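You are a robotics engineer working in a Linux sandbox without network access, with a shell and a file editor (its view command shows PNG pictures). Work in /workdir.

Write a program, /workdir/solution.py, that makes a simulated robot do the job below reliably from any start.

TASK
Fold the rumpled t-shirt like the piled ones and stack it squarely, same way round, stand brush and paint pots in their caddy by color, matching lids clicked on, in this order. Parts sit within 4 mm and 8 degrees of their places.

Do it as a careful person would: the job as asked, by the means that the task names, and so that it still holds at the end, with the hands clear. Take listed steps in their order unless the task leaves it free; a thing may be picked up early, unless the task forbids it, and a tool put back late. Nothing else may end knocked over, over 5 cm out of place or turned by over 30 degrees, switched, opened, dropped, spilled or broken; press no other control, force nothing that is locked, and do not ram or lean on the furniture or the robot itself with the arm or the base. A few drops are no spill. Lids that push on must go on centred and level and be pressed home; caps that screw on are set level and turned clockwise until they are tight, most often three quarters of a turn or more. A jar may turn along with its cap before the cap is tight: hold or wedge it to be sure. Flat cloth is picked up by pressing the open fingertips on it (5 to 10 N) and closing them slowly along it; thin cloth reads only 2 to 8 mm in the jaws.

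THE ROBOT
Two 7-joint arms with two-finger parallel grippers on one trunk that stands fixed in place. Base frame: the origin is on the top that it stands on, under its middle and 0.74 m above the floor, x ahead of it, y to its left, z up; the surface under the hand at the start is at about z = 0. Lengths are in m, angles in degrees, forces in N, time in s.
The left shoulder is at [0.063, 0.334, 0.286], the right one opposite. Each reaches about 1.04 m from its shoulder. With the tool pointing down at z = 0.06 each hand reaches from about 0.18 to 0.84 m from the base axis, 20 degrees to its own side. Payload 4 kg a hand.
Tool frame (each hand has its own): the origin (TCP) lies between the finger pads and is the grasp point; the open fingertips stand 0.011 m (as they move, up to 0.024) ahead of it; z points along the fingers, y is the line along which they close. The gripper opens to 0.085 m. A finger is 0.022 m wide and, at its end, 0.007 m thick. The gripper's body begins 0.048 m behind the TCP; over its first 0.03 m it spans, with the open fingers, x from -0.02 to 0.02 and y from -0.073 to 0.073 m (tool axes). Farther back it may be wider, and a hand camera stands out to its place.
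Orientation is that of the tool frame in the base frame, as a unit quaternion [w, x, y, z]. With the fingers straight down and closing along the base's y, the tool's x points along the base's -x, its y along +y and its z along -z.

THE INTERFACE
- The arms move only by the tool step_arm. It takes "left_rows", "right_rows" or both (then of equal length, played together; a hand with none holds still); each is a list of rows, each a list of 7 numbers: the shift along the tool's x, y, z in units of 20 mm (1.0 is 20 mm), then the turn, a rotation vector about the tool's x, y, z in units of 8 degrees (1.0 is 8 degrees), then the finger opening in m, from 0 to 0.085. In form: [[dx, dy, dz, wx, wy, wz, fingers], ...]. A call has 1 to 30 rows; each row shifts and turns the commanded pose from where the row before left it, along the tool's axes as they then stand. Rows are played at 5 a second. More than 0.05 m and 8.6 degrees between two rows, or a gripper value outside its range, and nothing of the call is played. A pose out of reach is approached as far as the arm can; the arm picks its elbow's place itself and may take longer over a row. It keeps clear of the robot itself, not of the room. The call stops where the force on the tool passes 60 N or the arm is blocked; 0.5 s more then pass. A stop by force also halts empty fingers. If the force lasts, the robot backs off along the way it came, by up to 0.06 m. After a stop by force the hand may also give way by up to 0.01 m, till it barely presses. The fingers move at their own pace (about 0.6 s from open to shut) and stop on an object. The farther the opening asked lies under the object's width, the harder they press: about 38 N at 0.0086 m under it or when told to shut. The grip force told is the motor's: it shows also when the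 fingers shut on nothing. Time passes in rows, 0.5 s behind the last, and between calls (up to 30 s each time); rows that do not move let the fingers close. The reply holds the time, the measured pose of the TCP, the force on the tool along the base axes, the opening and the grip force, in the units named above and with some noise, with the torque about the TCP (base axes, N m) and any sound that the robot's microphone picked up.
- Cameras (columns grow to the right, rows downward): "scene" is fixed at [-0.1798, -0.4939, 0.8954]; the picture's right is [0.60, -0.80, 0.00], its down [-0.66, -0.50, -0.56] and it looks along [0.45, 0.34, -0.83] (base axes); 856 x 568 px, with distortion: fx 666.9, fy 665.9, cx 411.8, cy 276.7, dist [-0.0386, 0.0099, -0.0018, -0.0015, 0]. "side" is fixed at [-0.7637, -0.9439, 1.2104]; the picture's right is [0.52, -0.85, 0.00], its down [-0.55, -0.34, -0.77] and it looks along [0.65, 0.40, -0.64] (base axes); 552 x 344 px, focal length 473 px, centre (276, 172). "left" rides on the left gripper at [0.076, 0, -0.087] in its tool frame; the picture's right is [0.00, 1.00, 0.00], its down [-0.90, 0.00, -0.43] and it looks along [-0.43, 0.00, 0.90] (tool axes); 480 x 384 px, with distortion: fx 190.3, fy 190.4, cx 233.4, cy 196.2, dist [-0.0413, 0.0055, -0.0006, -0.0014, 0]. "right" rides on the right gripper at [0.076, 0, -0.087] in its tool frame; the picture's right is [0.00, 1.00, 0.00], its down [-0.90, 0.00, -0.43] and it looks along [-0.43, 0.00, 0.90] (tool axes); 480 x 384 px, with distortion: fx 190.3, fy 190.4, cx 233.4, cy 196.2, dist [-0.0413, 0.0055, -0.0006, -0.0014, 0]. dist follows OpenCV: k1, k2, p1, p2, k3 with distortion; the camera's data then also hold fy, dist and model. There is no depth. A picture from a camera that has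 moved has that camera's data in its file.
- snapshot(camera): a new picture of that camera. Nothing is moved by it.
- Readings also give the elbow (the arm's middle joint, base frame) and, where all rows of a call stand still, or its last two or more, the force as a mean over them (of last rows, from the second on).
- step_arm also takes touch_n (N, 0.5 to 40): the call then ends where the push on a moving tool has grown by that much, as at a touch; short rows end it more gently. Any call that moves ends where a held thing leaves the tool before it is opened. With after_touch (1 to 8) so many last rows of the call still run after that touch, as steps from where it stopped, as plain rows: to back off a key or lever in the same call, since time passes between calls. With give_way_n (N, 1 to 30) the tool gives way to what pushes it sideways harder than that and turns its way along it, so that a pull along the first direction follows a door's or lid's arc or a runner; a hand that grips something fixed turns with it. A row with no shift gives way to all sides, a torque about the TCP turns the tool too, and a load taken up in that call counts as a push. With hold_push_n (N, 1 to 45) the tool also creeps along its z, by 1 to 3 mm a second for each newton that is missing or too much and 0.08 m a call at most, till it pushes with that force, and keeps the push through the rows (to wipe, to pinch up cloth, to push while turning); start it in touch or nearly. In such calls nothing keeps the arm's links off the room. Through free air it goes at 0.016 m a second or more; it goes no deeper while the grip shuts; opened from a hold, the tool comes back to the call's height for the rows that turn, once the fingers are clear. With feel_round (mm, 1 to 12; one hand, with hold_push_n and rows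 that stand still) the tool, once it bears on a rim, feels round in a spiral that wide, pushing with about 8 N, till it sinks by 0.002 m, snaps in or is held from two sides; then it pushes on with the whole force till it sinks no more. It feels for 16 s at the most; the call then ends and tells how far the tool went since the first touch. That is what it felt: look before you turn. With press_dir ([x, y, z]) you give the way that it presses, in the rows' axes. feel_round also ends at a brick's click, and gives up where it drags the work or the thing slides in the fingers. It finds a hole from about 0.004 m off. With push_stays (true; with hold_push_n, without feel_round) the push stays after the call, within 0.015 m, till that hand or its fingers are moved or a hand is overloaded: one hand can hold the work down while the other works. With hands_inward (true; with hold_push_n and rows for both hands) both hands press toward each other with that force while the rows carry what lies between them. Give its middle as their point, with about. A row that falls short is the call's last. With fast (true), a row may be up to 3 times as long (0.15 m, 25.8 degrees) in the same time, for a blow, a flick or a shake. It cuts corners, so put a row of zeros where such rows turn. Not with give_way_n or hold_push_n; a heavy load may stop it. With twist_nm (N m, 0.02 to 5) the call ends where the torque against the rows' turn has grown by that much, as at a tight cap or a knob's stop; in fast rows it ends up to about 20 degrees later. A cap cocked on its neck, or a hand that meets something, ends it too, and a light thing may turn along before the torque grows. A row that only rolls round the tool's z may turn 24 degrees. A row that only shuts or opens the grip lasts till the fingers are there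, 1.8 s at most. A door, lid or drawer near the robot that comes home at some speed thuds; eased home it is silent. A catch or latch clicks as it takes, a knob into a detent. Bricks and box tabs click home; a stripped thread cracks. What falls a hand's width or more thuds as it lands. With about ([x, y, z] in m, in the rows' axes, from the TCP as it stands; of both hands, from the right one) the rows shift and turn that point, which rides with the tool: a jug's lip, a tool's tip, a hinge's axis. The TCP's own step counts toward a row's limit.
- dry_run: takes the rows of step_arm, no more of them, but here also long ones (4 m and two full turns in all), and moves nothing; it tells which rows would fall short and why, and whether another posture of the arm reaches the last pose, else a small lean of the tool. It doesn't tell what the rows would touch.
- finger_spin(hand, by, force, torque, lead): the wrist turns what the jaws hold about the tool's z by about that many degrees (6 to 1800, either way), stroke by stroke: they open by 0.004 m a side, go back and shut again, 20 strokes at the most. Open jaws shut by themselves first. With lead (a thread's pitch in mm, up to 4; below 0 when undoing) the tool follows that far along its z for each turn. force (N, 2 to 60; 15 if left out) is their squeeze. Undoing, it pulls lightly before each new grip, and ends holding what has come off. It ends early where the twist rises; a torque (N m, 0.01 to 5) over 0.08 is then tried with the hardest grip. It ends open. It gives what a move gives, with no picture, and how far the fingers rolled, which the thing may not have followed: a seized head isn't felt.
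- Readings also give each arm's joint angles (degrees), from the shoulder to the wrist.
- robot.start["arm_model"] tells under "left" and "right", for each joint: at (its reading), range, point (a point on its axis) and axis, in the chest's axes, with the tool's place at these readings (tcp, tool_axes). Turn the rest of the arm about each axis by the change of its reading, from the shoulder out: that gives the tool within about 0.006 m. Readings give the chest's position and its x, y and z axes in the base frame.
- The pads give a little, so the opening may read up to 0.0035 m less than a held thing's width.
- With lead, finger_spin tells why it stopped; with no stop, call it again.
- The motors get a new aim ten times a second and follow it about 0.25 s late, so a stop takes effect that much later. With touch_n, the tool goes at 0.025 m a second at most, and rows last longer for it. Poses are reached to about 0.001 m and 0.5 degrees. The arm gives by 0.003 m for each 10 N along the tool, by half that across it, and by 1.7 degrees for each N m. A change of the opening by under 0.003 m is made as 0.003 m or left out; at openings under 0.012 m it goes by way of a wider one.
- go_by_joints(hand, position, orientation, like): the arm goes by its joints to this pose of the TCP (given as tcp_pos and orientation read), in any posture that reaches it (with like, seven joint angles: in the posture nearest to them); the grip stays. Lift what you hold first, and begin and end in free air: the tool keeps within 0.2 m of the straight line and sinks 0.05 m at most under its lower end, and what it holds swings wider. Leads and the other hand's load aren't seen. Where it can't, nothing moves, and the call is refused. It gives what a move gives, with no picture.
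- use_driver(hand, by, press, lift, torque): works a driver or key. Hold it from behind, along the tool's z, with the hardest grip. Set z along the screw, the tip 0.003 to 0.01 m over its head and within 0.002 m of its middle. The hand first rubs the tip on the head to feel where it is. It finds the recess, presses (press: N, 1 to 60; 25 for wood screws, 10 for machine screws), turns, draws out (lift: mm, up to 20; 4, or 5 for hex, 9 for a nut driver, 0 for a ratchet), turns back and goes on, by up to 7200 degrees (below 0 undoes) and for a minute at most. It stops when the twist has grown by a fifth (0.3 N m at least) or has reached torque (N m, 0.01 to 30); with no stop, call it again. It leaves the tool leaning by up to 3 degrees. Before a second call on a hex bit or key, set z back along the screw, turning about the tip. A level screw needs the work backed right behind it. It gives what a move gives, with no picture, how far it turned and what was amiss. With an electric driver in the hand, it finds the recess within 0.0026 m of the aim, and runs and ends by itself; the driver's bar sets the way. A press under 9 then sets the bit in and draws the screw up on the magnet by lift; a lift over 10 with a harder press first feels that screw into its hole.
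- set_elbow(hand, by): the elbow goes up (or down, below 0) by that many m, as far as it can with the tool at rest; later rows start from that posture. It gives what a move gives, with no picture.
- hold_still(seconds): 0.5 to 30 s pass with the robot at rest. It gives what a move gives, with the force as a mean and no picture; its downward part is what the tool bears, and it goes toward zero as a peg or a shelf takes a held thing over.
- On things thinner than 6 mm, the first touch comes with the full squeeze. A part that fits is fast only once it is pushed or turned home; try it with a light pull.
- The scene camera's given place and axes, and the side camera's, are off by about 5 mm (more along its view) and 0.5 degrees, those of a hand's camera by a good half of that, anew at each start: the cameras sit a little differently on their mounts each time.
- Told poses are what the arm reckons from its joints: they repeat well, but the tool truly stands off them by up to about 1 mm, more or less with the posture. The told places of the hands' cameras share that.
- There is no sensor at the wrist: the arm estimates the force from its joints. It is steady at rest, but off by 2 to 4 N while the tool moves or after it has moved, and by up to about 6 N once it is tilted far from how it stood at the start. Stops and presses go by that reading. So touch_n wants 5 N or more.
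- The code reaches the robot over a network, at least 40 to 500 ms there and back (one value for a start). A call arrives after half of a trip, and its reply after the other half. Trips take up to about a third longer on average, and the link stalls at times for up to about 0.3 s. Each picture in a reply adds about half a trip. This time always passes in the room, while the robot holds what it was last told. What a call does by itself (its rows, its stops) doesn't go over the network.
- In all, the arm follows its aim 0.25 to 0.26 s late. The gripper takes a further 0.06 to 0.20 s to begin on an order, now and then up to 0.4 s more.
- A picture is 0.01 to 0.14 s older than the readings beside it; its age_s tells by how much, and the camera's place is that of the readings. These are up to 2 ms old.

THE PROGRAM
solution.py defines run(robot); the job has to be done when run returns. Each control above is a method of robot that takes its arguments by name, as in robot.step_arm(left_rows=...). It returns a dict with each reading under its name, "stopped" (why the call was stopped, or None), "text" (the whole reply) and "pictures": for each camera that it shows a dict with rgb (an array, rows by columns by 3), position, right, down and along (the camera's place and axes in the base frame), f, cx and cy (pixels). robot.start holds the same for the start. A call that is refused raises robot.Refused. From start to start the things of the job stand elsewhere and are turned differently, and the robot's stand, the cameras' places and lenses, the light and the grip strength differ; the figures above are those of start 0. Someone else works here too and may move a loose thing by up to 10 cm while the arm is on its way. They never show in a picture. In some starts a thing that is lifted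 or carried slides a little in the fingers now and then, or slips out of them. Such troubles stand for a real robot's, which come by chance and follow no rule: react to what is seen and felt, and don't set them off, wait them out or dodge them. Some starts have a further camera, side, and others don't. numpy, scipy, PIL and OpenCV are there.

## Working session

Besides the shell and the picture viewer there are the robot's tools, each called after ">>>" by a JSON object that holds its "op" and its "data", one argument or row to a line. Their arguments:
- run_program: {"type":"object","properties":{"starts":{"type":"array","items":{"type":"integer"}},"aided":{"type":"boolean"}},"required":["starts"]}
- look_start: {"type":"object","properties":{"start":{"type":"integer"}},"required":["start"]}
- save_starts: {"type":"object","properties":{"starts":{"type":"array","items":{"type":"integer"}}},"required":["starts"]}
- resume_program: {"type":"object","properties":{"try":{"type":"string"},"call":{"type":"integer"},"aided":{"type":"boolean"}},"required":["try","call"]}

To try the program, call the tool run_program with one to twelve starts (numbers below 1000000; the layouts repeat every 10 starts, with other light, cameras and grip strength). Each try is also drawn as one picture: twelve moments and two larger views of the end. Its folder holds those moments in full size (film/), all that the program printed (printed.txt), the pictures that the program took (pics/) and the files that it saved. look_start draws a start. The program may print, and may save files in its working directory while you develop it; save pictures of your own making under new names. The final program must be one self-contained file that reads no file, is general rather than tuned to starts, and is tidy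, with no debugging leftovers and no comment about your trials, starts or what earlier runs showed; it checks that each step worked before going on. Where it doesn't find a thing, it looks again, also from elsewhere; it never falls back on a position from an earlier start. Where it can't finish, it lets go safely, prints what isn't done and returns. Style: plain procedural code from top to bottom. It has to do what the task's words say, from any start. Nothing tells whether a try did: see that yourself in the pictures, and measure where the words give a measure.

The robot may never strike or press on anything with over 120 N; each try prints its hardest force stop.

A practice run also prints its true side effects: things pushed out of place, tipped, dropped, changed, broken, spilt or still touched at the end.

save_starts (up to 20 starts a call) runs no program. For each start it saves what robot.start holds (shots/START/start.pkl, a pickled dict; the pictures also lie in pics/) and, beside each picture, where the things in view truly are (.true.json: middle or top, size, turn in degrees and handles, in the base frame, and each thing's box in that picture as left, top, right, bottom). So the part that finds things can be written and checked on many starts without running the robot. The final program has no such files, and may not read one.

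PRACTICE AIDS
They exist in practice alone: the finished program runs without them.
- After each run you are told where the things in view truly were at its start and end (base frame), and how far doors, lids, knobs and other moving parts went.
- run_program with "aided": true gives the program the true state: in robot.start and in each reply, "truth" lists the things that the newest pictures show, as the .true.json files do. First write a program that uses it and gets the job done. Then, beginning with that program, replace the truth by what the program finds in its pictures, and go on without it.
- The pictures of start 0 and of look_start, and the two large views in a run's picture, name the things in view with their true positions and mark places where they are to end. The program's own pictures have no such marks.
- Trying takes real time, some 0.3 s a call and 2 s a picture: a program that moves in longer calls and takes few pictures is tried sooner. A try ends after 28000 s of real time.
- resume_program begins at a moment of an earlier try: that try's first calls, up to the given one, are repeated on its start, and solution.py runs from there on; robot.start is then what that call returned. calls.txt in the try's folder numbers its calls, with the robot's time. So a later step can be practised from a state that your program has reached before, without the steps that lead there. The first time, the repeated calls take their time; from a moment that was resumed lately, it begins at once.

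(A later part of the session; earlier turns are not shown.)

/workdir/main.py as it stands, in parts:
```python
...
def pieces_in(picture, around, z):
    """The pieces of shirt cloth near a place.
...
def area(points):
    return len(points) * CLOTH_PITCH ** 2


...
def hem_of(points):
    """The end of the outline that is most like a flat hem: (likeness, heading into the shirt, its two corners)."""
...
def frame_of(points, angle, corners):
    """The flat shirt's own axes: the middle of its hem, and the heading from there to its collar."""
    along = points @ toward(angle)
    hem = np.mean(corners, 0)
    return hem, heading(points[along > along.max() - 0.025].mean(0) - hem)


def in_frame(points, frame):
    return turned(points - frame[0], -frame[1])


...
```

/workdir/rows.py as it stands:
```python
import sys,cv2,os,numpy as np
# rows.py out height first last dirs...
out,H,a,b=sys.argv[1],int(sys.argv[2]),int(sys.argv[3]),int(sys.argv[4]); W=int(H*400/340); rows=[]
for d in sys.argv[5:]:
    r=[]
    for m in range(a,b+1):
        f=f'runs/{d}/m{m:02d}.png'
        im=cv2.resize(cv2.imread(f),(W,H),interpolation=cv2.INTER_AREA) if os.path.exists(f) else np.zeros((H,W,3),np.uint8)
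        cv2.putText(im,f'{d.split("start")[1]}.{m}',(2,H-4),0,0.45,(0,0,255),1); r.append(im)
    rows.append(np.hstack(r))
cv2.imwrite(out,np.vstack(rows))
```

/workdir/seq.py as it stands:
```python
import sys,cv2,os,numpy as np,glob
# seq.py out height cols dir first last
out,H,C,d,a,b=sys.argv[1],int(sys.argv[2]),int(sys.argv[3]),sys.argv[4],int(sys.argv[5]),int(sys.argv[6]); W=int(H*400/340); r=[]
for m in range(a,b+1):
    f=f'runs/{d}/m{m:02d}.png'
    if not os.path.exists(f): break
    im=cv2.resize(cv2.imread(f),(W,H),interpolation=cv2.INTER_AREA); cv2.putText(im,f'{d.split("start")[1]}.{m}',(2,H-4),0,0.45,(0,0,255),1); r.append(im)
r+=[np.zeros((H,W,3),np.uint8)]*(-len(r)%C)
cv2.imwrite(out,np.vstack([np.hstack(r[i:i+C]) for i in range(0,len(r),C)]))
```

>>> {"op": "run_program", "data": {
  "starts": [61,62,63,64,65,67,69],
  "aided": true
}}

```text
start 61: the program ran to its end; ended at 301 s after 91 calls; force stops 0; side effects: none; picture: runs/036_start61/film.png
truly, at the start (base frame, m): purple t-shirt middle [0.104, -0.134, 0.032], its own corners (two of the hem, then the upper outer ends) [[0.059, -0.216, 0.004], [0.127, -0.165, 0.001], [0.207, -0.132, 0.003], [0.017, -0.099, 0.009]], the middle of its top edge [0.129, -0.047, 0.01], 22% lying open; orange paint pot middle [0.329, -0.47, 0.028], turned -45.0 degrees; black paint pot middle [0.38, -0.521, 0.028], turned -45.0 degrees; green paint pot middle [0.278, -0.419, 0.028], turned -45.0 degrees; stencil brush middle [0.237, -0.562, 0.042], turned -45.0 degrees; orange pot lid middle [0.334, -0.572, 0.012], turned -45.0 degrees; black pot lid middle [0.227, -0.465, 0.012], turned -45.0 degrees; green pot lid middle [0.281, -0.518, 0.012], turned -45.0 degrees; paint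 caddy middle [0.392, -0.407, 0.018], turned -45.0 degrees; paint board middle [0.322, -0.477, 0.003], turned -45.0 degrees
truly, at the end (base frame, m): purple t-shirt middle [0.423, -0.053, 0.005], its own corners (two of the hem, then the upper outer ends) [[0.426, 0.174, 0.006], [0.609, -0.021, 0.005], [0.482, -0.208, 0.001], [0.262, -0.011, 0.007]], the middle of its top edge [0.311, -0.184, 0.002], 88% lying open; orange paint pot middle [0.329, -0.47, 0.028], turned -45.0 degrees; black paint pot middle [0.38, -0.521, 0.028], turned -45.0 degrees; green paint pot middle [0.278, -0.419, 0.028], turned -45.0 degrees; stencil brush middle [0.237, -0.562, 0.042], turned -45.0 degrees; orange pot lid middle [0.334, -0.572, 0.012], turned -45.0 degrees; black pot lid middle [0.227, -0.465, 0.012], turned -45.0 degrees; green pot lid middle [0.281, -0.518, 0.012], turned -45.0 degrees; orange napkin middle [0.701, -0.183, 0.014], its own corners [[0.766, -0.192, 0.001], [0.746, -0.101, 0.004], [0.598, -0.202, 0.001], [0.738, -0.294, 0.001]], 34% lying open

start 62: the program ran to its end; ended at 300 s after 88 calls; force stops 0; side effects: none; picture: runs/036_start62/film.png
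truly, at the start (base frame, m): purple t-shirt middle [0.069, -0.169, 0.032], its own corners (two of the hem, then the upper outer ends) [[0.023, -0.251, 0.004], [0.091, -0.201, 0.001], [0.172, -0.167, 0.003], [-0.018, -0.134, 0.009]], the middle of its top edge [0.094, -0.082, 0.01], 22% lying open; orange paint pot middle [0.293, -0.506, 0.028], turned -45.0 degrees; black paint pot middle [0.344, -0.556, 0.028], turned -45.0 degrees; green paint pot middle [0.243, -0.455, 0.028], turned -45.0 degrees; stencil brush middle [0.202, -0.598, 0.042], turned -45.0 degrees; orange pot lid middle [0.299, -0.607, 0.012], turned -45.0 degrees; black pot lid middle [0.192, -0.5, 0.012], turned -45.0 degrees; green pot lid middle [0.245, -0.554, 0.012], turned -45.0 degrees; paint board middle [0.286, -0.513, 0.003], turned -45.0 degrees; orange napkin middle [0.666, -0.219, 0.014], its own corners [[0.731, -0.228, 0.001], [0.711, -0.136, 0.004], [0.562, -0.237, 0.001], [0.702, -0.329, 0.001]], 34% lying open
truly, at the end (base frame, m): purple t-shirt middle [0.43, -0.067, 0.006], its own corners (two of the hem, then the upper outer ends) [[0.385, 0.128, 0.005], [0.571, -0.024, 0.011], [0.482, -0.224, 0.001], [0.26, -0.025, 0.007]], the middle of its top edge [0.341, -0.207, 0.002], 77% lying open; orange paint pot middle [0.293, -0.506, 0.028], turned -45.0 degrees; black paint pot middle [0.344, -0.556, 0.028], turned -45.0 degrees; green paint pot middle [0.243, -0.455, 0.028], turned -45.0 degrees; stencil brush middle [0.202, -0.598, 0.042], turned -45.0 degrees; orange pot lid middle [0.299, -0.607, 0.012], turned -45.0 degrees; black pot lid middle [0.192, -0.5, 0.012], turned -45.0 degrees; green pot lid middle [0.245, -0.554, 0.012], turned -45.0 degrees; orange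 napkin middle [0.666, -0.218, 0.014], its own corners [[0.731, -0.228, 0.001], [0.711, -0.136, 0.004], [0.563, -0.233, 0.001], [0.702, -0.329, 0.001]], 34% lying open

start 63: the program ran to its end; ended at 301 s after 90 calls; force stops 0; side effects: tee is still touched; picture: runs/036_start63/film.png
truly, at the start (base frame, m): purple t-shirt middle [0.14, -0.169, 0.032], its own corners (two of the hem, then the upper outer ends) [[0.094, -0.251, 0.004], [0.162, -0.201, 0.001], [0.242, -0.167, 0.003], [0.052, -0.134, 0.009]], the middle of its top edge [0.165, -0.082, 0.01], 22% lying open; orange paint pot middle [0.364, -0.506, 0.028], turned -45.0 degrees; black paint pot middle [0.415, -0.556, 0.028], turned -45.0 degrees; green paint pot middle [0.313, -0.455, 0.028], turned -45.0 degrees; stencil brush middle [0.272, -0.598, 0.042], turned -45.0 degrees; orange pot lid middle [0.37, -0.607, 0.012], turned -45.0 degrees; black pot lid middle [0.262, -0.5, 0.012], turned -45.0 degrees; green pot lid middle [0.316, -0.554, 0.012], turned -45.0 degrees; paint caddy middle [0.428, -0.442, 0.018], turned -45.0 degrees; paint board middle [0.357, -0.513, 0.003], turned -45.0 degrees
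truly, at the end (base frame, m): purple t-shirt middle [0.397, -0.053, 0.339], its own corners (two of the hem, then the upper outer ends) [[0.254, 0.093, 0.402], [0.385, -0.051, 0.231], [0.525, -0.184, 0.371], [0.31, 0.017, 0.208]], the middle of its top edge [0.464, -0.138, 0.277], 17% lying open; orange paint pot middle [0.364, -0.506, 0.028], turned -45.0 degrees; black paint pot middle [0.415, -0.556, 0.028], turned -45.0 degrees; green paint pot middle [0.313, -0.455, 0.028], turned -45.0 degrees; stencil brush middle [0.272, -0.598, 0.042], turned -45.0 degrees; orange pot lid middle [0.37, -0.607, 0.012], turned -45.0 degrees; black pot lid middle [0.262, -0.5, 0.012], turned -45.0 degrees; green pot lid middle [0.316, -0.554, 0.012], turned -45.0 degrees; orange napkin middle [0.737, -0.219, 0.014], its own corners [[0.801, -0.228, 0.001], [0.782, -0.136, 0.004], [0.633, -0.237, 0.001], [0.773, -0.329, 0.001]], 34% lying open

start 64: the program ran to its end; ended at 300 s after 92 calls; force stops 0; side effects: none; picture: runs/036_start64/film.png
truly, at the start (base frame, m): purple t-shirt middle [0.14, -0.169, 0.032], its own corners (two of the hem, then the upper outer ends) [[0.094, -0.251, 0.004], [0.162, -0.201, 0.001], [0.242, -0.167, 0.003], [0.052, -0.134, 0.009]], the middle of its top edge [0.165, -0.082, 0.01], 22% lying open; orange paint pot middle [0.364, -0.506, 0.028], turned -45.0 degrees; black paint pot middle [0.415, -0.556, 0.028], turned -45.0 degrees; green paint pot middle [0.313, -0.455, 0.028], turned -45.0 degrees; stencil brush middle [0.272, -0.598, 0.042], turned -45.0 degrees; orange pot lid middle [0.37, -0.607, 0.012], turned -45.0 degrees; black pot lid middle [0.262, -0.5, 0.012], turned -45.0 degrees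; green pot lid middle [0.316, -0.554, 0.012], turned -45.0 degrees; paint caddy middle [0.428, -0.442, 0.018], turned -45.0 degrees; paint board middle [0.357, -0.513, 0.003], turned -45.0 degrees
truly, at the end (base frame, m): purple t-shirt middle [0.476, -0.044, 0.006], its own corners (two of the hem, then the upper outer ends) [[0.441, 0.158, 0.006], [0.601, -0.009, 0.009], [0.545, -0.176, 0.001], [0.276, -0.015, 0.008]], the middle of its top edge [0.404, -0.195, 0.002], 78% lying open; orange paint pot middle [0.364, -0.506, 0.028], turned -45.0 degrees; black paint pot middle [0.415, -0.556, 0.028], turned -45.0 degrees; green paint pot middle [0.313, -0.455, 0.028], turned -45.0 degrees; stencil brush middle [0.272, -0.598, 0.042], turned -45.0 degrees; orange pot lid middle [0.37, -0.607, 0.012], turned -45.0 degrees; black pot lid middle [0.262, -0.5, 0.012], turned -45.0 degrees; green pot lid middle [0.316, -0.554, 0.012], turned -45.0 degrees; paint caddy middle [0.428, -0.442, 0.018], turned -45.0 degrees; paint board middle [0.357, -0.513, 0.003], turned -45.0 degrees; orange napkin middle [0.737, -0.219, 0.014], its own corners [[0.801, -0.228, 0.001], [0.782, -0.136, 0.004], [0.633, -0.237, 0.001], [0.773, -0.329, 0.001]], 34% lying open

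start 65: the program ran to its end; ended at 303 s after 83 calls; force stops 0; side effects: tee is still touched; picture: runs/036_start65/film.png
truly, at the start (base frame, m): purple t-shirt middle [0.14, -0.099, 0.032], its own corners (two of the hem, then the upper outer ends) [[0.094, -0.18, 0.004], [0.162, -0.13, 0.001], [0.242, -0.096, 0.003], [0.052, -0.063, 0.009]], the middle of its top edge [0.165, -0.012, 0.01], 22% lying open; orange paint pot middle [0.364, -0.435, 0.028], turned -45.0 degrees; black paint pot middle [0.415, -0.486, 0.028], turned -45.0 degrees; green paint pot middle [0.313, -0.384, 0.028], turned -45.0 degrees; stencil brush middle [0.272, -0.527, 0.042], turned -45.0 degrees; orange pot lid middle [0.37, -0.537, 0.012], turned -45.0 degrees; black pot lid middle [0.262, -0.429, 0.012], turned -45.0 degrees; green pot lid middle [0.316, -0.483, 0.012], turned -45.0 degrees; paint board middle [0.357, -0.442, 0.003], turned -45.0 degrees; paint caddy middle [0.428, -0.371, 0.018], turned -45.0 degrees; orange napkin middle [0.737, -0.148, 0.014], its own corners [[0.801, -0.157, 0.001], [0.782, -0.065, 0.004], [0.633, -0.167, 0.001], [0.773, -0.258, 0.001]], 34% lying open
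truly, at the end (base frame, m): purple t-shirt middle [0.494, 0.011, 0.006], its own corners (two of the hem, then the upper outer ends) [[0.482, 0.191, 0.001], [0.644, 0.03, 0.014], [0.556, -0.146, 0.001], [0.34, 0.056, 0.005]], the middle of its top edge [0.392, -0.119, 0.002], 75% lying open; orange paint pot middle [0.364, -0.435, 0.028], turned -45.0 degrees; black paint pot middle [0.415, -0.486, 0.028], turned -45.0 degrees; green paint pot middle [0.313, -0.384, 0.028], turned -45.0 degrees; stencil brush middle [0.272, -0.527, 0.042], turned -45.0 degrees; orange pot lid middle [0.37, -0.537, 0.012], turned -45.0 degrees; black pot lid middle [0.262, -0.429, 0.012], turned -45.0 degrees; green pot lid middle [0.316, -0.483, 0.012], turned -45.0 degrees; orange napkin middle [0.737, -0.148, 0.014], its own corners [[0.801, -0.157, 0.001], [0.782, -0.065, 0.004], [0.633, -0.167, 0.001], [0.773, -0.258, 0.001]], 34% lying open

start 67: the program ran to its end; ended at 301 s after 95 calls; force stops 0; side effects: none; picture: runs/036_start67/film.png
truly, at the start (base frame, m): purple t-shirt middle [0.069, -0.169, 0.032], its own corners (two of the hem, then the upper outer ends) [[0.023, -0.251, 0.004], [0.091, -0.201, 0.001], [0.172, -0.167, 0.003], [-0.018, -0.134, 0.009]], the middle of its top edge [0.094, -0.082, 0.01], 22% lying open; orange paint pot middle [0.293, -0.506, 0.028], turned -45.0 degrees; black paint pot middle [0.344, -0.556, 0.028], turned -45.0 degrees; green paint pot middle [0.243, -0.455, 0.028], turned -45.0 degrees; stencil brush middle [0.202, -0.598, 0.042], turned -45.0 degrees; orange pot lid middle [0.299, -0.607, 0.012], turned -45.0 degrees; black pot lid middle [0.192, -0.5, 0.012], turned -45.0 degrees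; green pot lid middle [0.245, -0.554, 0.012], turned -45.0 degrees; orange napkin middle [0.666, -0.219, 0.014], its own corners [[0.731, -0.228, 0.001], [0.711, -0.136, 0.004], [0.562, -0.237, 0.001], [0.702, -0.329, 0.001]], 34% lying open; paint board middle [0.286, -0.513, 0.003], turned -45.0 degrees
truly, at the end (base frame, m): purple t-shirt middle [0.344, -0.128, 0.008], its own corners (two of the hem, then the upper outer ends) [[0.303, 0.024, 0.003], [0.142, -0.049, 0.002], [0.41, -0.094, 0.019], [0.538, -0.164, 0.008]], the middle of its top edge [0.378, -0.313, 0.005], 57% lying open; orange paint pot middle [0.293, -0.506, 0.028], turned -45.0 degrees; black paint pot middle [0.344, -0.556, 0.028], turned -45.0 degrees; green paint pot middle [0.243, -0.455, 0.028], turned -45.0 degrees; stencil brush middle [0.202, -0.598, 0.042], turned -45.0 degrees; orange pot lid middle [0.299, -0.607, 0.012], turned -45.0 degrees; black pot lid middle [0.192, -0.5, 0.012], turned -45.0 degrees; green pot lid middle [0.245, -0.554, 0.012], turned -45.0 degrees; paint caddy middle [0.357, -0.442, 0.018], turned -45.0 degrees; orange napkin middle [0.666, -0.217, 0.013], its own corners [[0.731, -0.228, 0.001], [0.711, -0.136, 0.004], [0.561, -0.23, 0.001], [0.702, -0.329, 0.001]], 34% lying open; paint board middle [0.286, -0.513, 0.003], turned -45.0 degrees

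start 69: the program ran to its end; ended at 303 s after 101 calls; force stops 0; side effects: none; picture: runs/036_start69/film.png
truly, at the start (base frame, m): purple t-shirt middle [0.069, -0.169, 0.032], its own corners (two of the hem, then the upper outer ends) [[0.023, -0.251, 0.004], [0.091, -0.201, 0.001], [0.172, -0.167, 0.003], [-0.018, -0.134, 0.009]], the middle of its top edge [0.094, -0.082, 0.01], 22% lying open; orange paint pot middle [0.293, -0.506, 0.028], turned -45.0 degrees; black paint pot middle [0.344, -0.556, 0.028], turned -45.0 degrees; green paint pot middle [0.243, -0.455, 0.028], turned -45.0 degrees; stencil brush middle [0.202, -0.598, 0.042], turned -45.0 degrees; orange pot lid middle [0.299, -0.607, 0.012], turned -45.0 degrees; black pot lid middle [0.192, -0.5, 0.012], turned -45.0 degrees; green pot lid middle [0.245, -0.554, 0.012], turned -45.0 degrees
truly, at the end (base frame, m): purple t-shirt middle [0.429, -0.087, 0.006], its own corners (two of the hem, then the upper outer ends) [[0.402, 0.139, 0.007], [0.565, -0.027, 0.005], [0.49, -0.229, 0.001], [0.237, -0.066, 0.009]], the middle of its top edge [0.357, -0.241, 0.002], 81% lying open; orange paint pot middle [0.293, -0.506, 0.028], turned -45.0 degrees; black paint pot middle [0.344, -0.556, 0.028], turned -45.0 degrees; green paint pot middle [0.243, -0.455, 0.028], turned -45.0 degrees; stencil brush middle [0.202, -0.598, 0.042], turned -45.0 degrees; orange pot lid middle [0.299, -0.607, 0.012], turned -45.0 degrees; black pot lid middle [0.192, -0.5, 0.012], turned -45.0 degrees; green pot lid middle [0.245, -0.554, 0.012], turned -45.0 degrees; orange napkin middle [0.666, -0.217, 0.013], its own corners [[0.731, -0.228, 0.001], [0.711, -0.136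, 0.004], [0.561, -0.225, 0.001], [0.701, -0.33, 0.001]], 34% lying open
```

```bash
cd /workdir; python rows.py v/a.png 150 3 13 036_start61 036_start62 036_start63 036_start64 036_start65 036_start67 036_start69; grep -h -E "IS_OBLONG|LIES|FETCH|DRAW|PINCH_CR" runs/036_start61/log.txt | cut -c1-200
```

```text
(no output)
```

View /workdir/v/a.png

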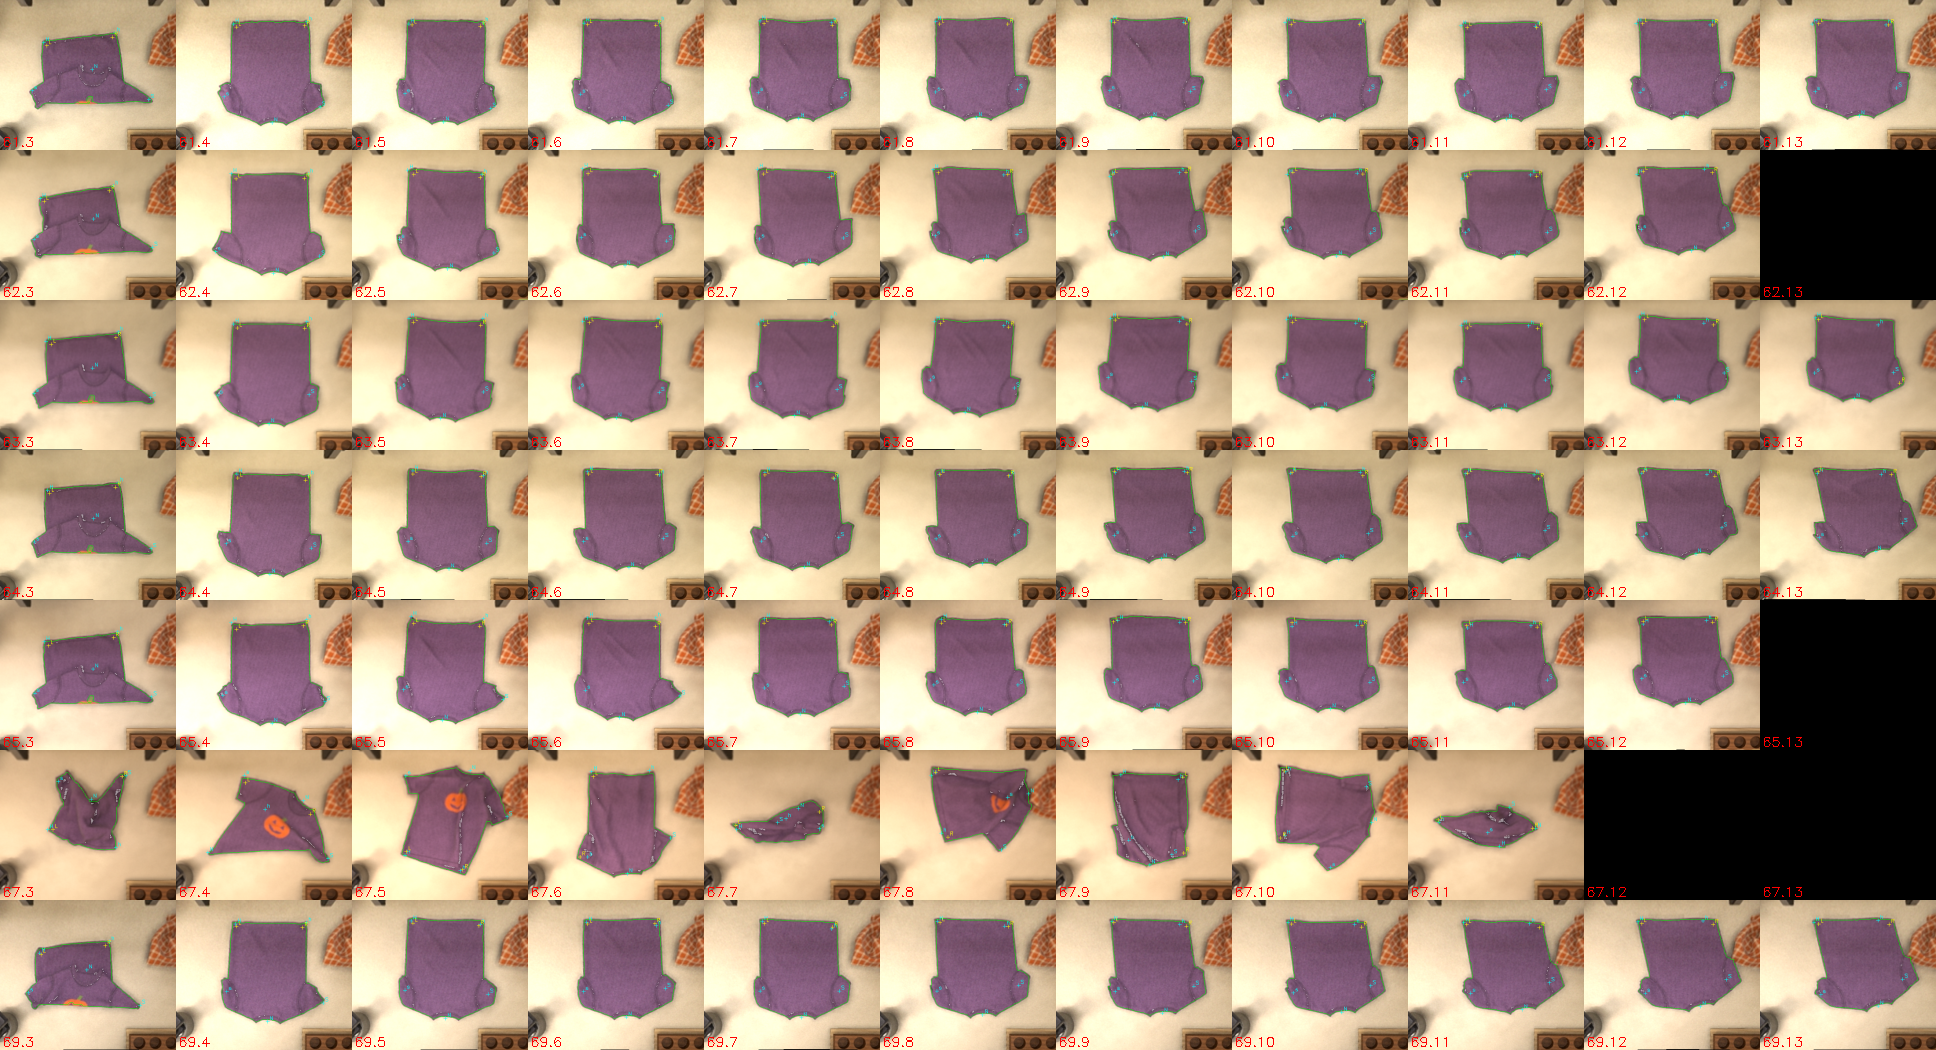

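```bash
cd /workdir; sed -n 24,48p runs/036_start61/log.txt | grep -v -E "TRUTH|snap" | cut -c1-280; grep -c . runs/036_start61/log.txt; grep HANG_ runs/036_start6[157]/log.txt | cut -c1-150 | head -40
```

```text
FRAME_OF <(12179, 2)> 231.0000 ([ 0.5633 -0.0126], [0.3571 0.1483]) -> ([0.4602 0.0678], -99.8077)
#15 t=47.3 rt=216  l[0.3588, 0.1326, 0.0394] F[-0.8, 0.8, 0.3] o=0.0308/0.1 q3=23 ev=0.26 r[0.5465, -0.0155, 0.0388] F[0.7, 0.3, -0.2] o=0.0295/0.0 q3=2 ev=0.13  
#16 t=54.0 rt=279  l[0.3575, 0.1303, 0.0264] F[-2.4, 0.6, 8.8] o=0.0048/7.9 q3=20 ev=0.27 r[0.5472, -0.0159, 0.0262] F[0.1, -1.7, 3.5] o=0.0041/26.8 q3=2 ev=0.14  
PINCH {'left': array([0.3578, 0.1313]), 'right': array([ 0.5468, -0.0165])} ({'left': np.float64(141.97894406669366), 'right': np.float64(141.97894406669366)},) True
#17 t=57.0 rt=303  l[0.3152, 0.0183, 0.4166] F[-0.5, 0.9, -0.2] o=0.0043/7.1 q3=34 ev=0.23 r[0.4875, -0.1495, 0.418] F[-0.1, -0.4, 0.1] o=0.0041/26.3 q3=5 ev=-0.04  
#18 t=62.4 rt=336  l[0.4426, 0.1413, 0.032] F[-0.7, 0.6, 0.0] o=0.0043/6.8 q3=21 ev=0.30 r[0.6105, -0.0246, 0.0322] F[-0.3, -1.1, 0.2] o=0.0041/26.7 q3=4 ev=0.16  
#19 t=65.4 rt=347  l[0.4426, 0.1413, 0.1199] F[0.4, 0.0, -0.3] o=0.0304/0.0 q3=28 ev=0.28 r[0.6107, -0.0247, 0.1196] F[-1.0, -1.7, -1.3] o=0.03/0.1 q3=4 ev=0.13  
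HANG_AND_LAY <pic> -> True
#20 t=68.5 rt=350  l[0.3821, -0.054, 0.4012] F[-0.7, 0.4, 0.5] o=0.0853/0.0 q3=6 ev=0.25 r[0.4978, -0.3193, 0.3003] F[0.4, -0.5, -1.2] o=0.03/0.0 q3=-4 ev=-0.11  
MAP 4
FRAME_OF <(17575, 2)> 225.0000 ([ 0.635  -0.0259], [0.44   0.1616]) -> ([0.5375 0.0678], -133.6229)
#22 t=72.5 rt=357  l[0.4386, 0.1457, 0.0386] F[-0.5, -0.2, 1.8] o=0.03/0.1 q3=22 ev=0.30 r[0.6181, -0.0284, 0.0373] F[0.2, -0.5, 0.0] o=0.03/0.1 q3=3 ev=0.16  
#23 t=79.1 rt=398  l[0.4399, 0.1433, 0.0266] F[-1.7, -0.9, 8.3] o=0.0048/7.8 q3=21 ev=0.30 r[0.6187, -0.0267, 0.0263] F[1.2, -0.8, 3.8] o=0.0043/6.8 q3=3 ev=0.16  
PINCH {'left': array([0.4394, 0.1446]), 'right': array([ 0.6181, -0.0274])} ({'left': np.float64(136.0835498987871), 'right': np.float64(136.0835498987871)},) True
#24 t=82.0 rt=417  l[0.3151, 0.0227, 0.417] F[-1.1, 0.5, -0.7] o=0.0048/7.7 q3=30 ev=0.24 r[0.4885, -0.1514, 0.4177] F[0.6, -0.1, -2.0] o=0.0043/6.7 q3=5 ev=-0.05  
#25 t=87.4 rt=446  l[0.4366, 0.1445, 0.0316] F[0.2, -0.5, 0.2] o=0.0048/7.9 q3=18 ev=0.31 r[0.611, -0.0303, 0.0313] F[-0.3, -2.0, -0.3] o=0.0043/6.9 q3=4 ev=0.16  
#26 t=90.9 rt=459  l[0.4614, 0.1705, 0.1191] F[-0.8, 1.3, -0.9] o=0.0295/0.1 q3=23 ev=0.31 r[0.6362, -0.0058, 0.1198] F[-1.1, -1.2, -0.5] o=0.0304/0.1 q3=5 ev=0.15  
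HANG_AND_LAY <pic> -> True
#27 t=94.3 rt=462  l[0.3813, -0.0558, 0.4004] F[-0.2, 0.4, 1.6] o=0.0853/0.0 q3=2 ev=0.26 r[0.5, -0.319, 0.301] F[0.9, 0.5, -0.2] o=0.0304/0.0 q3=-4 ev=-0.10  
MAP 5
153
runs/036_start61/log.txt:HANG_AND_LAY <pic> -> True
runs/036_start61/log.txt:HANG_AND_LAY <pic> -> True
runs/036_start61/log.txt:HANG_AND_LAY <pic> -> True
runs/036_start61/log.txt:HANG_AND_LAY <pic> -> True
runs/036_start61/log.txt:HANG_AND_LAY <pic> -> True
runs/036_start61/log.txt:HANG_AND_LAY <pic> -> True
runs/036_start61/log.txt:HANG_AND_LAY <pic> -> True
runs/036_start61/log.txt:HANG_AND_LAY <pic> -> True
runs/036_start61/log.txt:HANG_AND_LAY <pic> -> True
runs/036_start61/log.txt:HANG_AND_LAY <pic> -> True
runs/036_start61/log.txt:HANG_AND_LAY <pic> -> True
runs/036_start65/log.txt:HANG_AND_LAY <pic> -> True
runs/036_start65/log.txt:HANG_AND_LAY <pic> -> True
runs/036_start65/log.txt:HANG_AND_LAY <pic> -> True
runs/036_start65/log.txt:HANG_AND_LAY <pic> -> True
runs/036_start65/log.txt:HANG_AND_LAY <pic> -> True
runs/036_start65/log.txt:HANG_AND_LAY <pic> -> True
runs/036_start65/log.txt:HANG_AND_LAY <pic> -> True
runs/036_start65/log.txt:HANG_AND_LAY <pic> -> True
runs/036_start65/log.txt:HANG_AND_LAY <pic> -> True
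runs/036_start65/log.txt:HANG_AND_LAY <pic> -> True
runs/036_start67/log.txt:HANG_AND_LAY <pic> -> True
runs/036_start67/log.txt:HANG_AND_LAY <pic> -> True
runs/036_start67/log.txt:HANG_AND_LAY <pic> -> True
runs/036_start67/log.txt:HANG_AND_LAY <pic> -> True
runs/036_start67/log.txt:HANG_AND_LAY <pic> -> False
runs/036_start67/log.txt:HANG_AND_LAY <pic> -> True
runs/036_start67/log.txt:HANG_AND_LAY <pic> -> True
runs/036_start67/log.txt:HANG_AND_LAY <pic> -> True
runs/036_start67/log.txt:HANG_AND_LAY <pic> -> False
runs/036_start67/log.txt:HANG_AND_LAY <pic> -> True
```

```bash
cd /workdir; ls runs/036_start61/pics | head -12; cat lib.py | head -30; cat > t13.py <<'EOF'
import sys,glob,json,cv2,numpy as np
from main import *
def load(f):
    d=json.load(open(f[:-4]+'.json')); d={k:np.array(v) if isinstance(v,list) else v for k,v in d.items()}; d['rgb']=cv2.imread(f)[...,::-1].copy(); return d
if __name__=='__main__':
  for run in sys.argv[1:]:
    for f in sorted(glob.glob(f'runs/{run}/pics/*left.png'))[3:9]:
        p=load(f); ps=pieces_in(p,p['position'][:2],0.004)
        if not ps: continue
        s=max(ps,key=lambda q:len(q['points'])); P=s['points']; l,a,c=hem_of(P); fr=frame_of(P,a,c); al,ac=in_frame(P,fr).T
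        print(run,f[-14:],'like %.3f area %.4f len %.3f %.3f reach %.3f %.3f print %.4f dir %.1f'%(l,area(P),al.min(),al.max(),ac.max(),-ac.min(),area(s['print']),fr[1]))
EOF
python t13.py 036_start61 036_start64 033_start56
```

```text
000_left.json
000_left.png
000_right.json
000_right.png
000_scene.json
000_scene.png
000_side.json
000_side.png
002_left.json
002_left.png
005_left.json
005_left.png
import numpy as np, cv2, json, pickle
def project(cam, P):
    P=np.asarray(P,float)-np.asarray(cam['position'])
    z=P@np.asarray(cam['along']); x=P@np.asarray(cam['right'])/z; y=P@np.asarray(cam['down'])/z
    k1,k2,p1,p2,k3=cam.get('dist',[0]*5)
    r2=x*x+y*y; k=1+r2*(k1+r2*(k2+r2*k3))
    xd=x*k+2*p1*x*y+p2*(r2+2*x*x); yd=y*k+p1*(r2+2*y*y)+2*p2*x*y
    return np.stack([cam['f']*xd+cam['cx'], cam.get('fy',cam['f'])*yd+cam['cy']],-1), z
def topdown(cam,x0,x1,y0,y1,res,z=0):
    xs=np.arange(x1,x0,-res); ys=np.arange(y1,y0,-res)
    X,Y=np.meshgrid(xs,ys,indexing='ij')
    uv,d=project(cam,np.stack([X,Y,np.full_like(X,z)],-1))
    uv[d<0.02]=-10
    return cv2.remap(cam['rgb'],uv[...,0].astype('f'),uv[...,1].astype('f'),cv2.INTER_CUBIC)
def grid(im,x0,x1,y0,y1,res,step=0.1):
    im=im.copy()
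    for x in np.arange(np.ceil(x0/step)*step,x1,step):
        r=int((x1-x)/res); cv2.line(im,(0,r),(im.shape[1],r),(0,255,255),1); cv2.putText(im,f'{x:.2f}',(2,r-2),0,0.4,(255,255,255),1)
    for y in np.arange(np.ceil(y0/step)*step,y1,step):
        c=int((y1-y)/res); cv2.line(im,(c,0),(c,im.shape[0]),(0,255,255),1); cv2.putText(im,f'{y:.2f}',(c+2,12),0,0.4,(255,255,255),1)
    return im
def load(png):
    c=json.load(open(png[:-4]+'.json')); c['rgb']=cv2.imread(png)[...,::-1].copy(); return c
def save(name,rgb): cv2.imwrite(name,rgb[...,::-1])
def rect(cam,c,ang,w,h,res=0.001,z=0.004):
    """top view centred on c, 'up' along heading ang"""
    up=np.array([np.cos(np.radians(ang)),np.sin(np.radians(ang))]); rt=np.array([up[1],-up[0]])
    a=(np.arange(int(w/res))-w/res/2)*res; b=(h/res/2-np.arange(int(h/res)))*res
    P=np.array(c[:2])+a[None,:,None]*rt+b[:,None,None]*up
    uv,d=project(cam,np.concatenate([P,np.full(P.shape[:2]+(1,),z)],-1)); uv[d<0.02]=-10
036_start61 s/007_left.png like 0.536 area 0.0233 len -0.024 0.151 reach 0.111 0.088 print 0.0000 dir -66.1
036_start61 s/019_left.png like 0.974 area 0.0760 len -0.066 0.341 reach 0.115 0.276 print 0.0002 dir -99.1
036_start61 s/030_left.png like 0.975 area 0.1097 len -0.008 0.370 reach 0.183 0.197 print 0.0000 dir -132.5
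036_start61 s/040_left.png like 0.984 area 0.1083 len -0.006 0.370 reach 0.179 0.182 print 0.0000 dir -134.4
036_start61 s/050_left.png like 0.981 area 0.1090 len -0.006 0.369 reach 0.186 0.180 print 0.0000 dir -135.2
036_start61 s/059_left.png like 0.964 area 0.1060 len -0.006 0.365 reach 0.186 0.180 print 0.0000 dir -134.0
036_start64 s/007_left.png like 0.549 area 0.0224 len -0.018 0.157 reach 0.115 0.092 print 0.0001 dir -74.1
036_start64 s/019_left.png like 0.973 area 0.0761 len -0.064 0.339 reach 0.118 0.275 print 0.0002 dir -101.5
036_start64 s/029_left.png like 0.973 area 0.1074 len -0.007 0.366 reach 0.180 0.195 print 0.0000 dir -135.6
036_start64 s/040_left.png like 0.975 area 0.1057 len -0.007 0.359 reach 0.184 0.180 print 0.0000 dir -134.9
036_start64 s/050_left.png like 0.988 area 0.1059 len -0.011 0.360 reach 0.186 0.184 print 0.0000 dir -133.0
036_start64 s/060_left.png like 0.983 area 0.1039 len -0.009 0.351 reach 0.193 0.177 print 0.0000 dir -134.3
033_start56 s/010_left.png like 0.542 area 0.0220 len -0.018 0.155 reach 0.117 0.090 print 0.0001 dir -75.2
033_start56 s/021_left.png like 0.965 area 0.0756 len -0.074 0.353 reach 0.111 0.280 print 0.0001 dir -94.5
033_start56 s/035_left.png like 0.978 area 0.1088 len -0.004 0.371 reach 0.174 0.197 print 0.0000 dir -135.2
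033_start56 s/049_left.png like 0.968 area 0.1079 len -0.004 0.372 reach 0.187 0.180 print 0.0000 dir -134.5
033_start56 s/059_left.png like 0.983 area 0.1092 len -0.009 0.365 reach 0.189 0.186 print 0.0000 dir -135.3
033_start56 s/068_left.png like 0.970 area 0.1081 len -0.007 0.366 reach 0.192 0.185 print 0.0000 dir -134.5
```

```bash
cd /workdir; python seq.py v/a.png 330 5 036_start67 2 11; grep -v -E "TRUTH|snap|FRAME" runs/036_start67/log.txt | sed -n 6,16p | cut -c1-300; grep -E "STOP|SHORT: row [0-9]+ \(|leant|left the|False" runs/036_start67/log.txt | cut -c1-420
```

```text
MAP 1
#7 t=13.8 rt=17  l[0.2093, -0.1842, 0.3992] F[-2.5, 2.4, -2.7] o=0.0852/0.0 q3=5 ev=0.19 r[0.4639, -0.3562, 0.3002] F[-2.8, -0.9, -0.4] o=0.0852/0.0 q3=-29 ev=-0.16  
#9 t=15.0 rt=19 {'hand': 'right', 'by': 0.2} r[0.464, -0.3561, 0.3002] F[-3.0, -1.1, -0.3] o=0.0852/0.0 q3=-29 ev=-0.16  ['right SHORT: row 1']
#10 t=16.0 rt=21 {'hand': 'right', 'by': 0.2} r[0.4639, -0.3562, 0.3003] F[-3.0, -1.0, -0.3] o=0.0852/0.0 q3=-29 ev=-0.16  ['right SHORT: row 1']
MAP 2
#11 t=22.4 rt=34  l[-0.0307, -0.1843, 0.0393] F[-2.0, 2.1, -1.4] o=0.0299/0.1 q3=6 ev=0.02 r[0.1626, -0.1717, 0.0435] F[0.1, 0.9, -0.3] o=0.0299/0.2 q3=-29 ev=0.03  
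#12 t=24.3 rt=56  l[-0.0303, -0.1856, 0.0273] F[-1.9, 3.3, 6.4] o=0.0041/18.9 q3=6 ev=0.01 r[0.1633, -0.1717, 0.027] F[-1.2, 1.4, 11.6] o=0.0024/35.3 q3=-24 ev=0.04  
PINCH {'left': array([-0.0302, -0.1846]), 'right': array([ 0.1597, -0.177 ])} ({'left': np.float64(182.29742673891897), 'right': np.float64(182.29742673891897)},) True
#13 t=28.6 rt=96  l[0.2971, -0.033, 0.4172] F[-0.3, 1.5, -0.9] o=0.0032/34.2 q3=1 ev=0.25 r[0.4316, -0.1674, 0.4157] F[-0.1, -3.0, 0.2] o=0.0024/34.4 q3=-30 ev=-0.11  
#14 t=30.5 rt=113 {'touch_n': 5} l[0.2827, -0.0186, 0.4175] F[-3.1, 1.5, -0.6] o=0.0032/34.7 q3=1 ev=0.26 r[0.4458, -0.1825, 0.4167] F[-0.3, -0.9, 0.1] o=0.0024/34.9 q3=-29 ev=-0.11 STOP stopped in row 6 (right hand): touch 
#15 t=35.9 rt=154  l[0.4125, 0.0966, 0.032] F[-0.9, 1.9, 0.1] o=0.0032/35.0 q3=-0 ev=0.34 r[0.5615, -0.0538, 0.0317] F[-1.5, -0.1, -0.2] o=0.0024/34.5 q3=-19 ev=0.11  
#14 t=30.5 rt=113 {'touch_n': 5} l[0.2827, -0.0186, 0.4175] F[-3.1, 1.5, -0.6] o=0.0032/34.7 q3=1 ev=0.26 r[0.4458, -0.1825, 0.4167] F[-0.3, -0.9, 0.1] o=0.0024/34.9 q3=-29 ev=-0.11 STOP stopped in row 6 (right hand): touch 
#49 t=156.5 rt=750  l[0.4065, -0.1298, 0.4193] F[-1.6, 0.9, -1.1] o=0.0027/4.5 q3=12 ev=0.23  ['left SHORT: row 6 (row 6: joint 6 at its end (1 is at the shoulder); short by 0.021 m and 0.0 degrees)']
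HANG_AND_LAY <pic> -> False
#57 t=182.6 rt=916 {'touch_n': 5} l[0.2353, 0.0276, 0.4198] F[0.2, -1.0, -0.7] o=0.0036/7.0 q3=9 ev=0.27 r[0.4951, -0.2313, 0.4178] F[-4.5, 2.3, -0.4] o=0.0036/35.5 q3=-7 ev=-0.08 STOP stopped in row 9 (left hand): touch 
#72 t=229.1 rt=1193 {'touch_n': 5} l[0.2523, 0.0109, 0.4175] F[0.2, 0.4, -0.3] o=0.0027/35.0 q3=-7 ev=0.27 r[0.4772, -0.2134, 0.4175] F[-2.5, -0.2, -1.8] o=0.0032/34.8 q3=11 ev=-0.08 STOP stopped in row 7 (left hand): touch 
#81 t=263.5 rt=1468  l[0.3835, 0.0075, 0.2871] F[0.5, 2.2, -2.9] o=0.0032/6.1 q3=-4 ev=0.30 r[0.3493, -0.1232, 0.2856] F[-2.3, -1.2, -2.6] o=0.0044/34.8 q3=-9 ev=-0.16 STOP stopped in row 25 (left hand): the arm was blocked (hand on the other arm) 
#84 t=270.4 rt=1515  l[0.4187, -0.1352, 0.4114] F[-1.8, 2.2, -0.1] o=0.0032/5.7 q3=-2 ev=0.25  ['left SHORT: row 6 (row 6: joint 6 at its end (1 is at the shoulder); short by 0.013 m and 1.0 degrees)']
HANG_AND_LAY <pic> -> False
```

View /workdir/v/a.png

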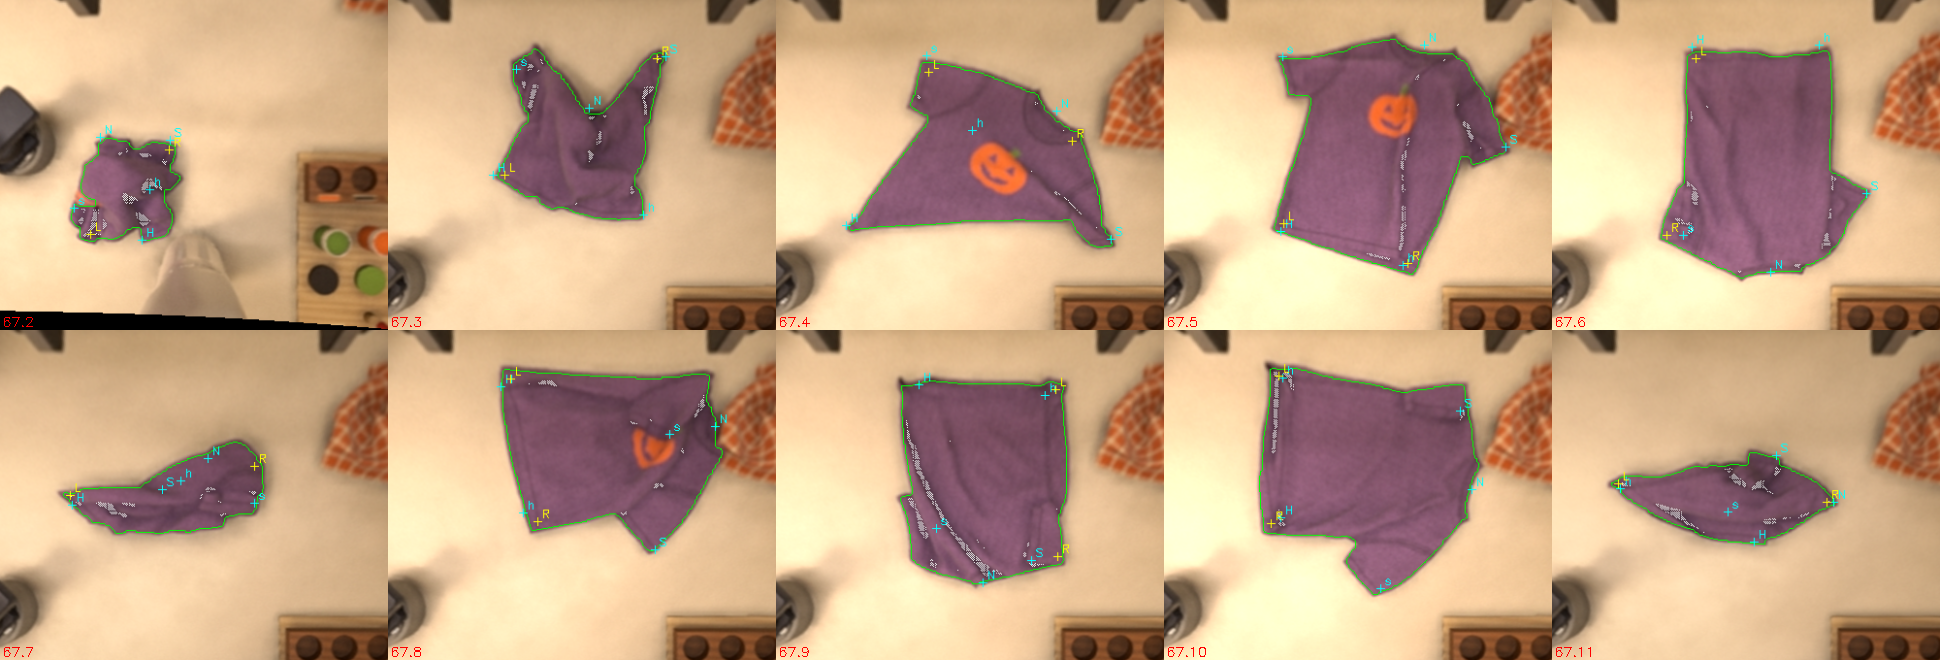

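```bash
cd /workdir; grep -v -E "TRUTH|snap|FRAME" runs/036_start67/log.txt | grep -A9 "^MAP 6" | cut -c1-250; grep -h "touch_n" runs/036_start6[1-59]/log.txt runs/033*/log.txt | cut -c1-260 | awk '{print $1,$2,$(NF-3),$(NF-2),$(NF-1),$NF}' | head -20
```

```text
MAP 6
#43 t=134.6 rt=621  l[0.4165, 0.0963, 0.0389] F[-1.5, 1.3, -1.1] o=0.0299/0.1 q3=1 ev=0.33 r[0.1762, -0.0776, 0.0365] F[-0.5, -1.3, -0.4] o=0.0304/0.1 q3=-46 ev=0.06  
#44 t=141.2 rt=668  l[0.4173, 0.095, 0.0265] F[-2.9, 3.4, 7.3] o=0.0041/7.4 q3=0 ev=0.34 r[0.1782, -0.0767, 0.0274] F[0.9, -3.9, 12.7] o=0.0036/34.5 q3=-42 ev=0.07  
PINCH {'left': array([0.4168, 0.0954]), 'right': array([ 0.1771, -0.0766])} ({'left': np.float64(35.65051063838129), 'right': np.float64(395.6505106383813)},) True
#45 t=148.0 rt=711  l[0.2766, 0.0088, 0.3817] F[-2.1, 1.5, -1.1] o=0.0027/5.2 q3=15 ev=0.25 r[0.4454, -0.1943, 0.3768] F[0.0, 0.4, 0.1] o=0.0032/34.8 q3=-18 ev=-0.12  
#46 t=149.2 rt=720  l[0.2628, 0.0002, 0.4176] F[0.0, -0.1, -2.0] o=0.0027/4.7 q3=19 ev=0.24 r[0.4727, -0.2062, 0.4117] F[-3.8, 1.5, -2.3] o=0.0032/34.9 q3=-13 ev=-0.09  
#47 t=151.5 rt=731  r[0.4719, -0.2059, 0.4722] F[-1.9, -0.1, -0.4] o=0.0304/0.0 q3=-13 ev=-0.08  
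#48 t=154.2 rt=740  r[0.4645, -0.3567, 0.3013] F[-1.4, 1.7, -4.1] o=0.0304/0.1 q3=-16 ev=-0.14  
#49 t=156.5 rt=750  l[0.4065, -0.1298, 0.4193] F[-1.6, 0.9, -1.1] o=0.0027/4.5 q3=12 ev=0.23  ['left SHORT: row 6 (row 6: joint 6 at its end (1 is at the shoulder); short by 0.021 m and 0.0 degrees)']
#50 t=159.9 rt=769  l[0.2093, 0.0661, 0.0315] F[-1.6, 0.7, -0.5] o=0.0027/4.4 q3=5 ev=0.21  
#10 t=32.6 -0.3] o=0.0036/9.6 q3=4 ev=-0.02
#60 t=200.0 5 (right hand): touch
#10 t=28.5 -1.9] o=0.0024/25.1 q3=-11 ev=-0.09
#63 t=210.0 6 (right hand): touch
#10 t=34.8 -0.2] o=0.0024/34.3 q3=0 ev=-0.02
#60 t=211.5 5 (left hand): touch
#10 t=32.5 -1.9] o=0.0036/8.5 q3=-6 ev=-0.04
#60 t=191.4 6 (right hand): touch
#11 t=35.9 0.6] o=0.0032/40.7 q3=-4 ev=-0.01
#61 t=223.8 6 (left hand): touch
#14 t=32.1 0.9] o=0.0021/37.0 q3=-26 ev=-0.09
#69 t=198.3 5 (left hand): touch
#10 t=35.2 -0.9] o=0.004/4.8 q3=8 ev=-0.00
#10 t=31.5 -1.7] o=0.0041/4.7 q3=1 ev=-0.03
#16 t=39.1 -1.9] o=0.0031/19.7 q3=-26 ev=-0.09
#11 t=37.6 -0.4] o=0.0032/27.5 q3=-3 ev=-0.03
#12 t=34.4 0.8] o=0.004/5.3 q3=1 ev=-0.01
#28 t=60.4 -0.4] o=0.0023/28.7 q3=-28 ev=-0.10
```

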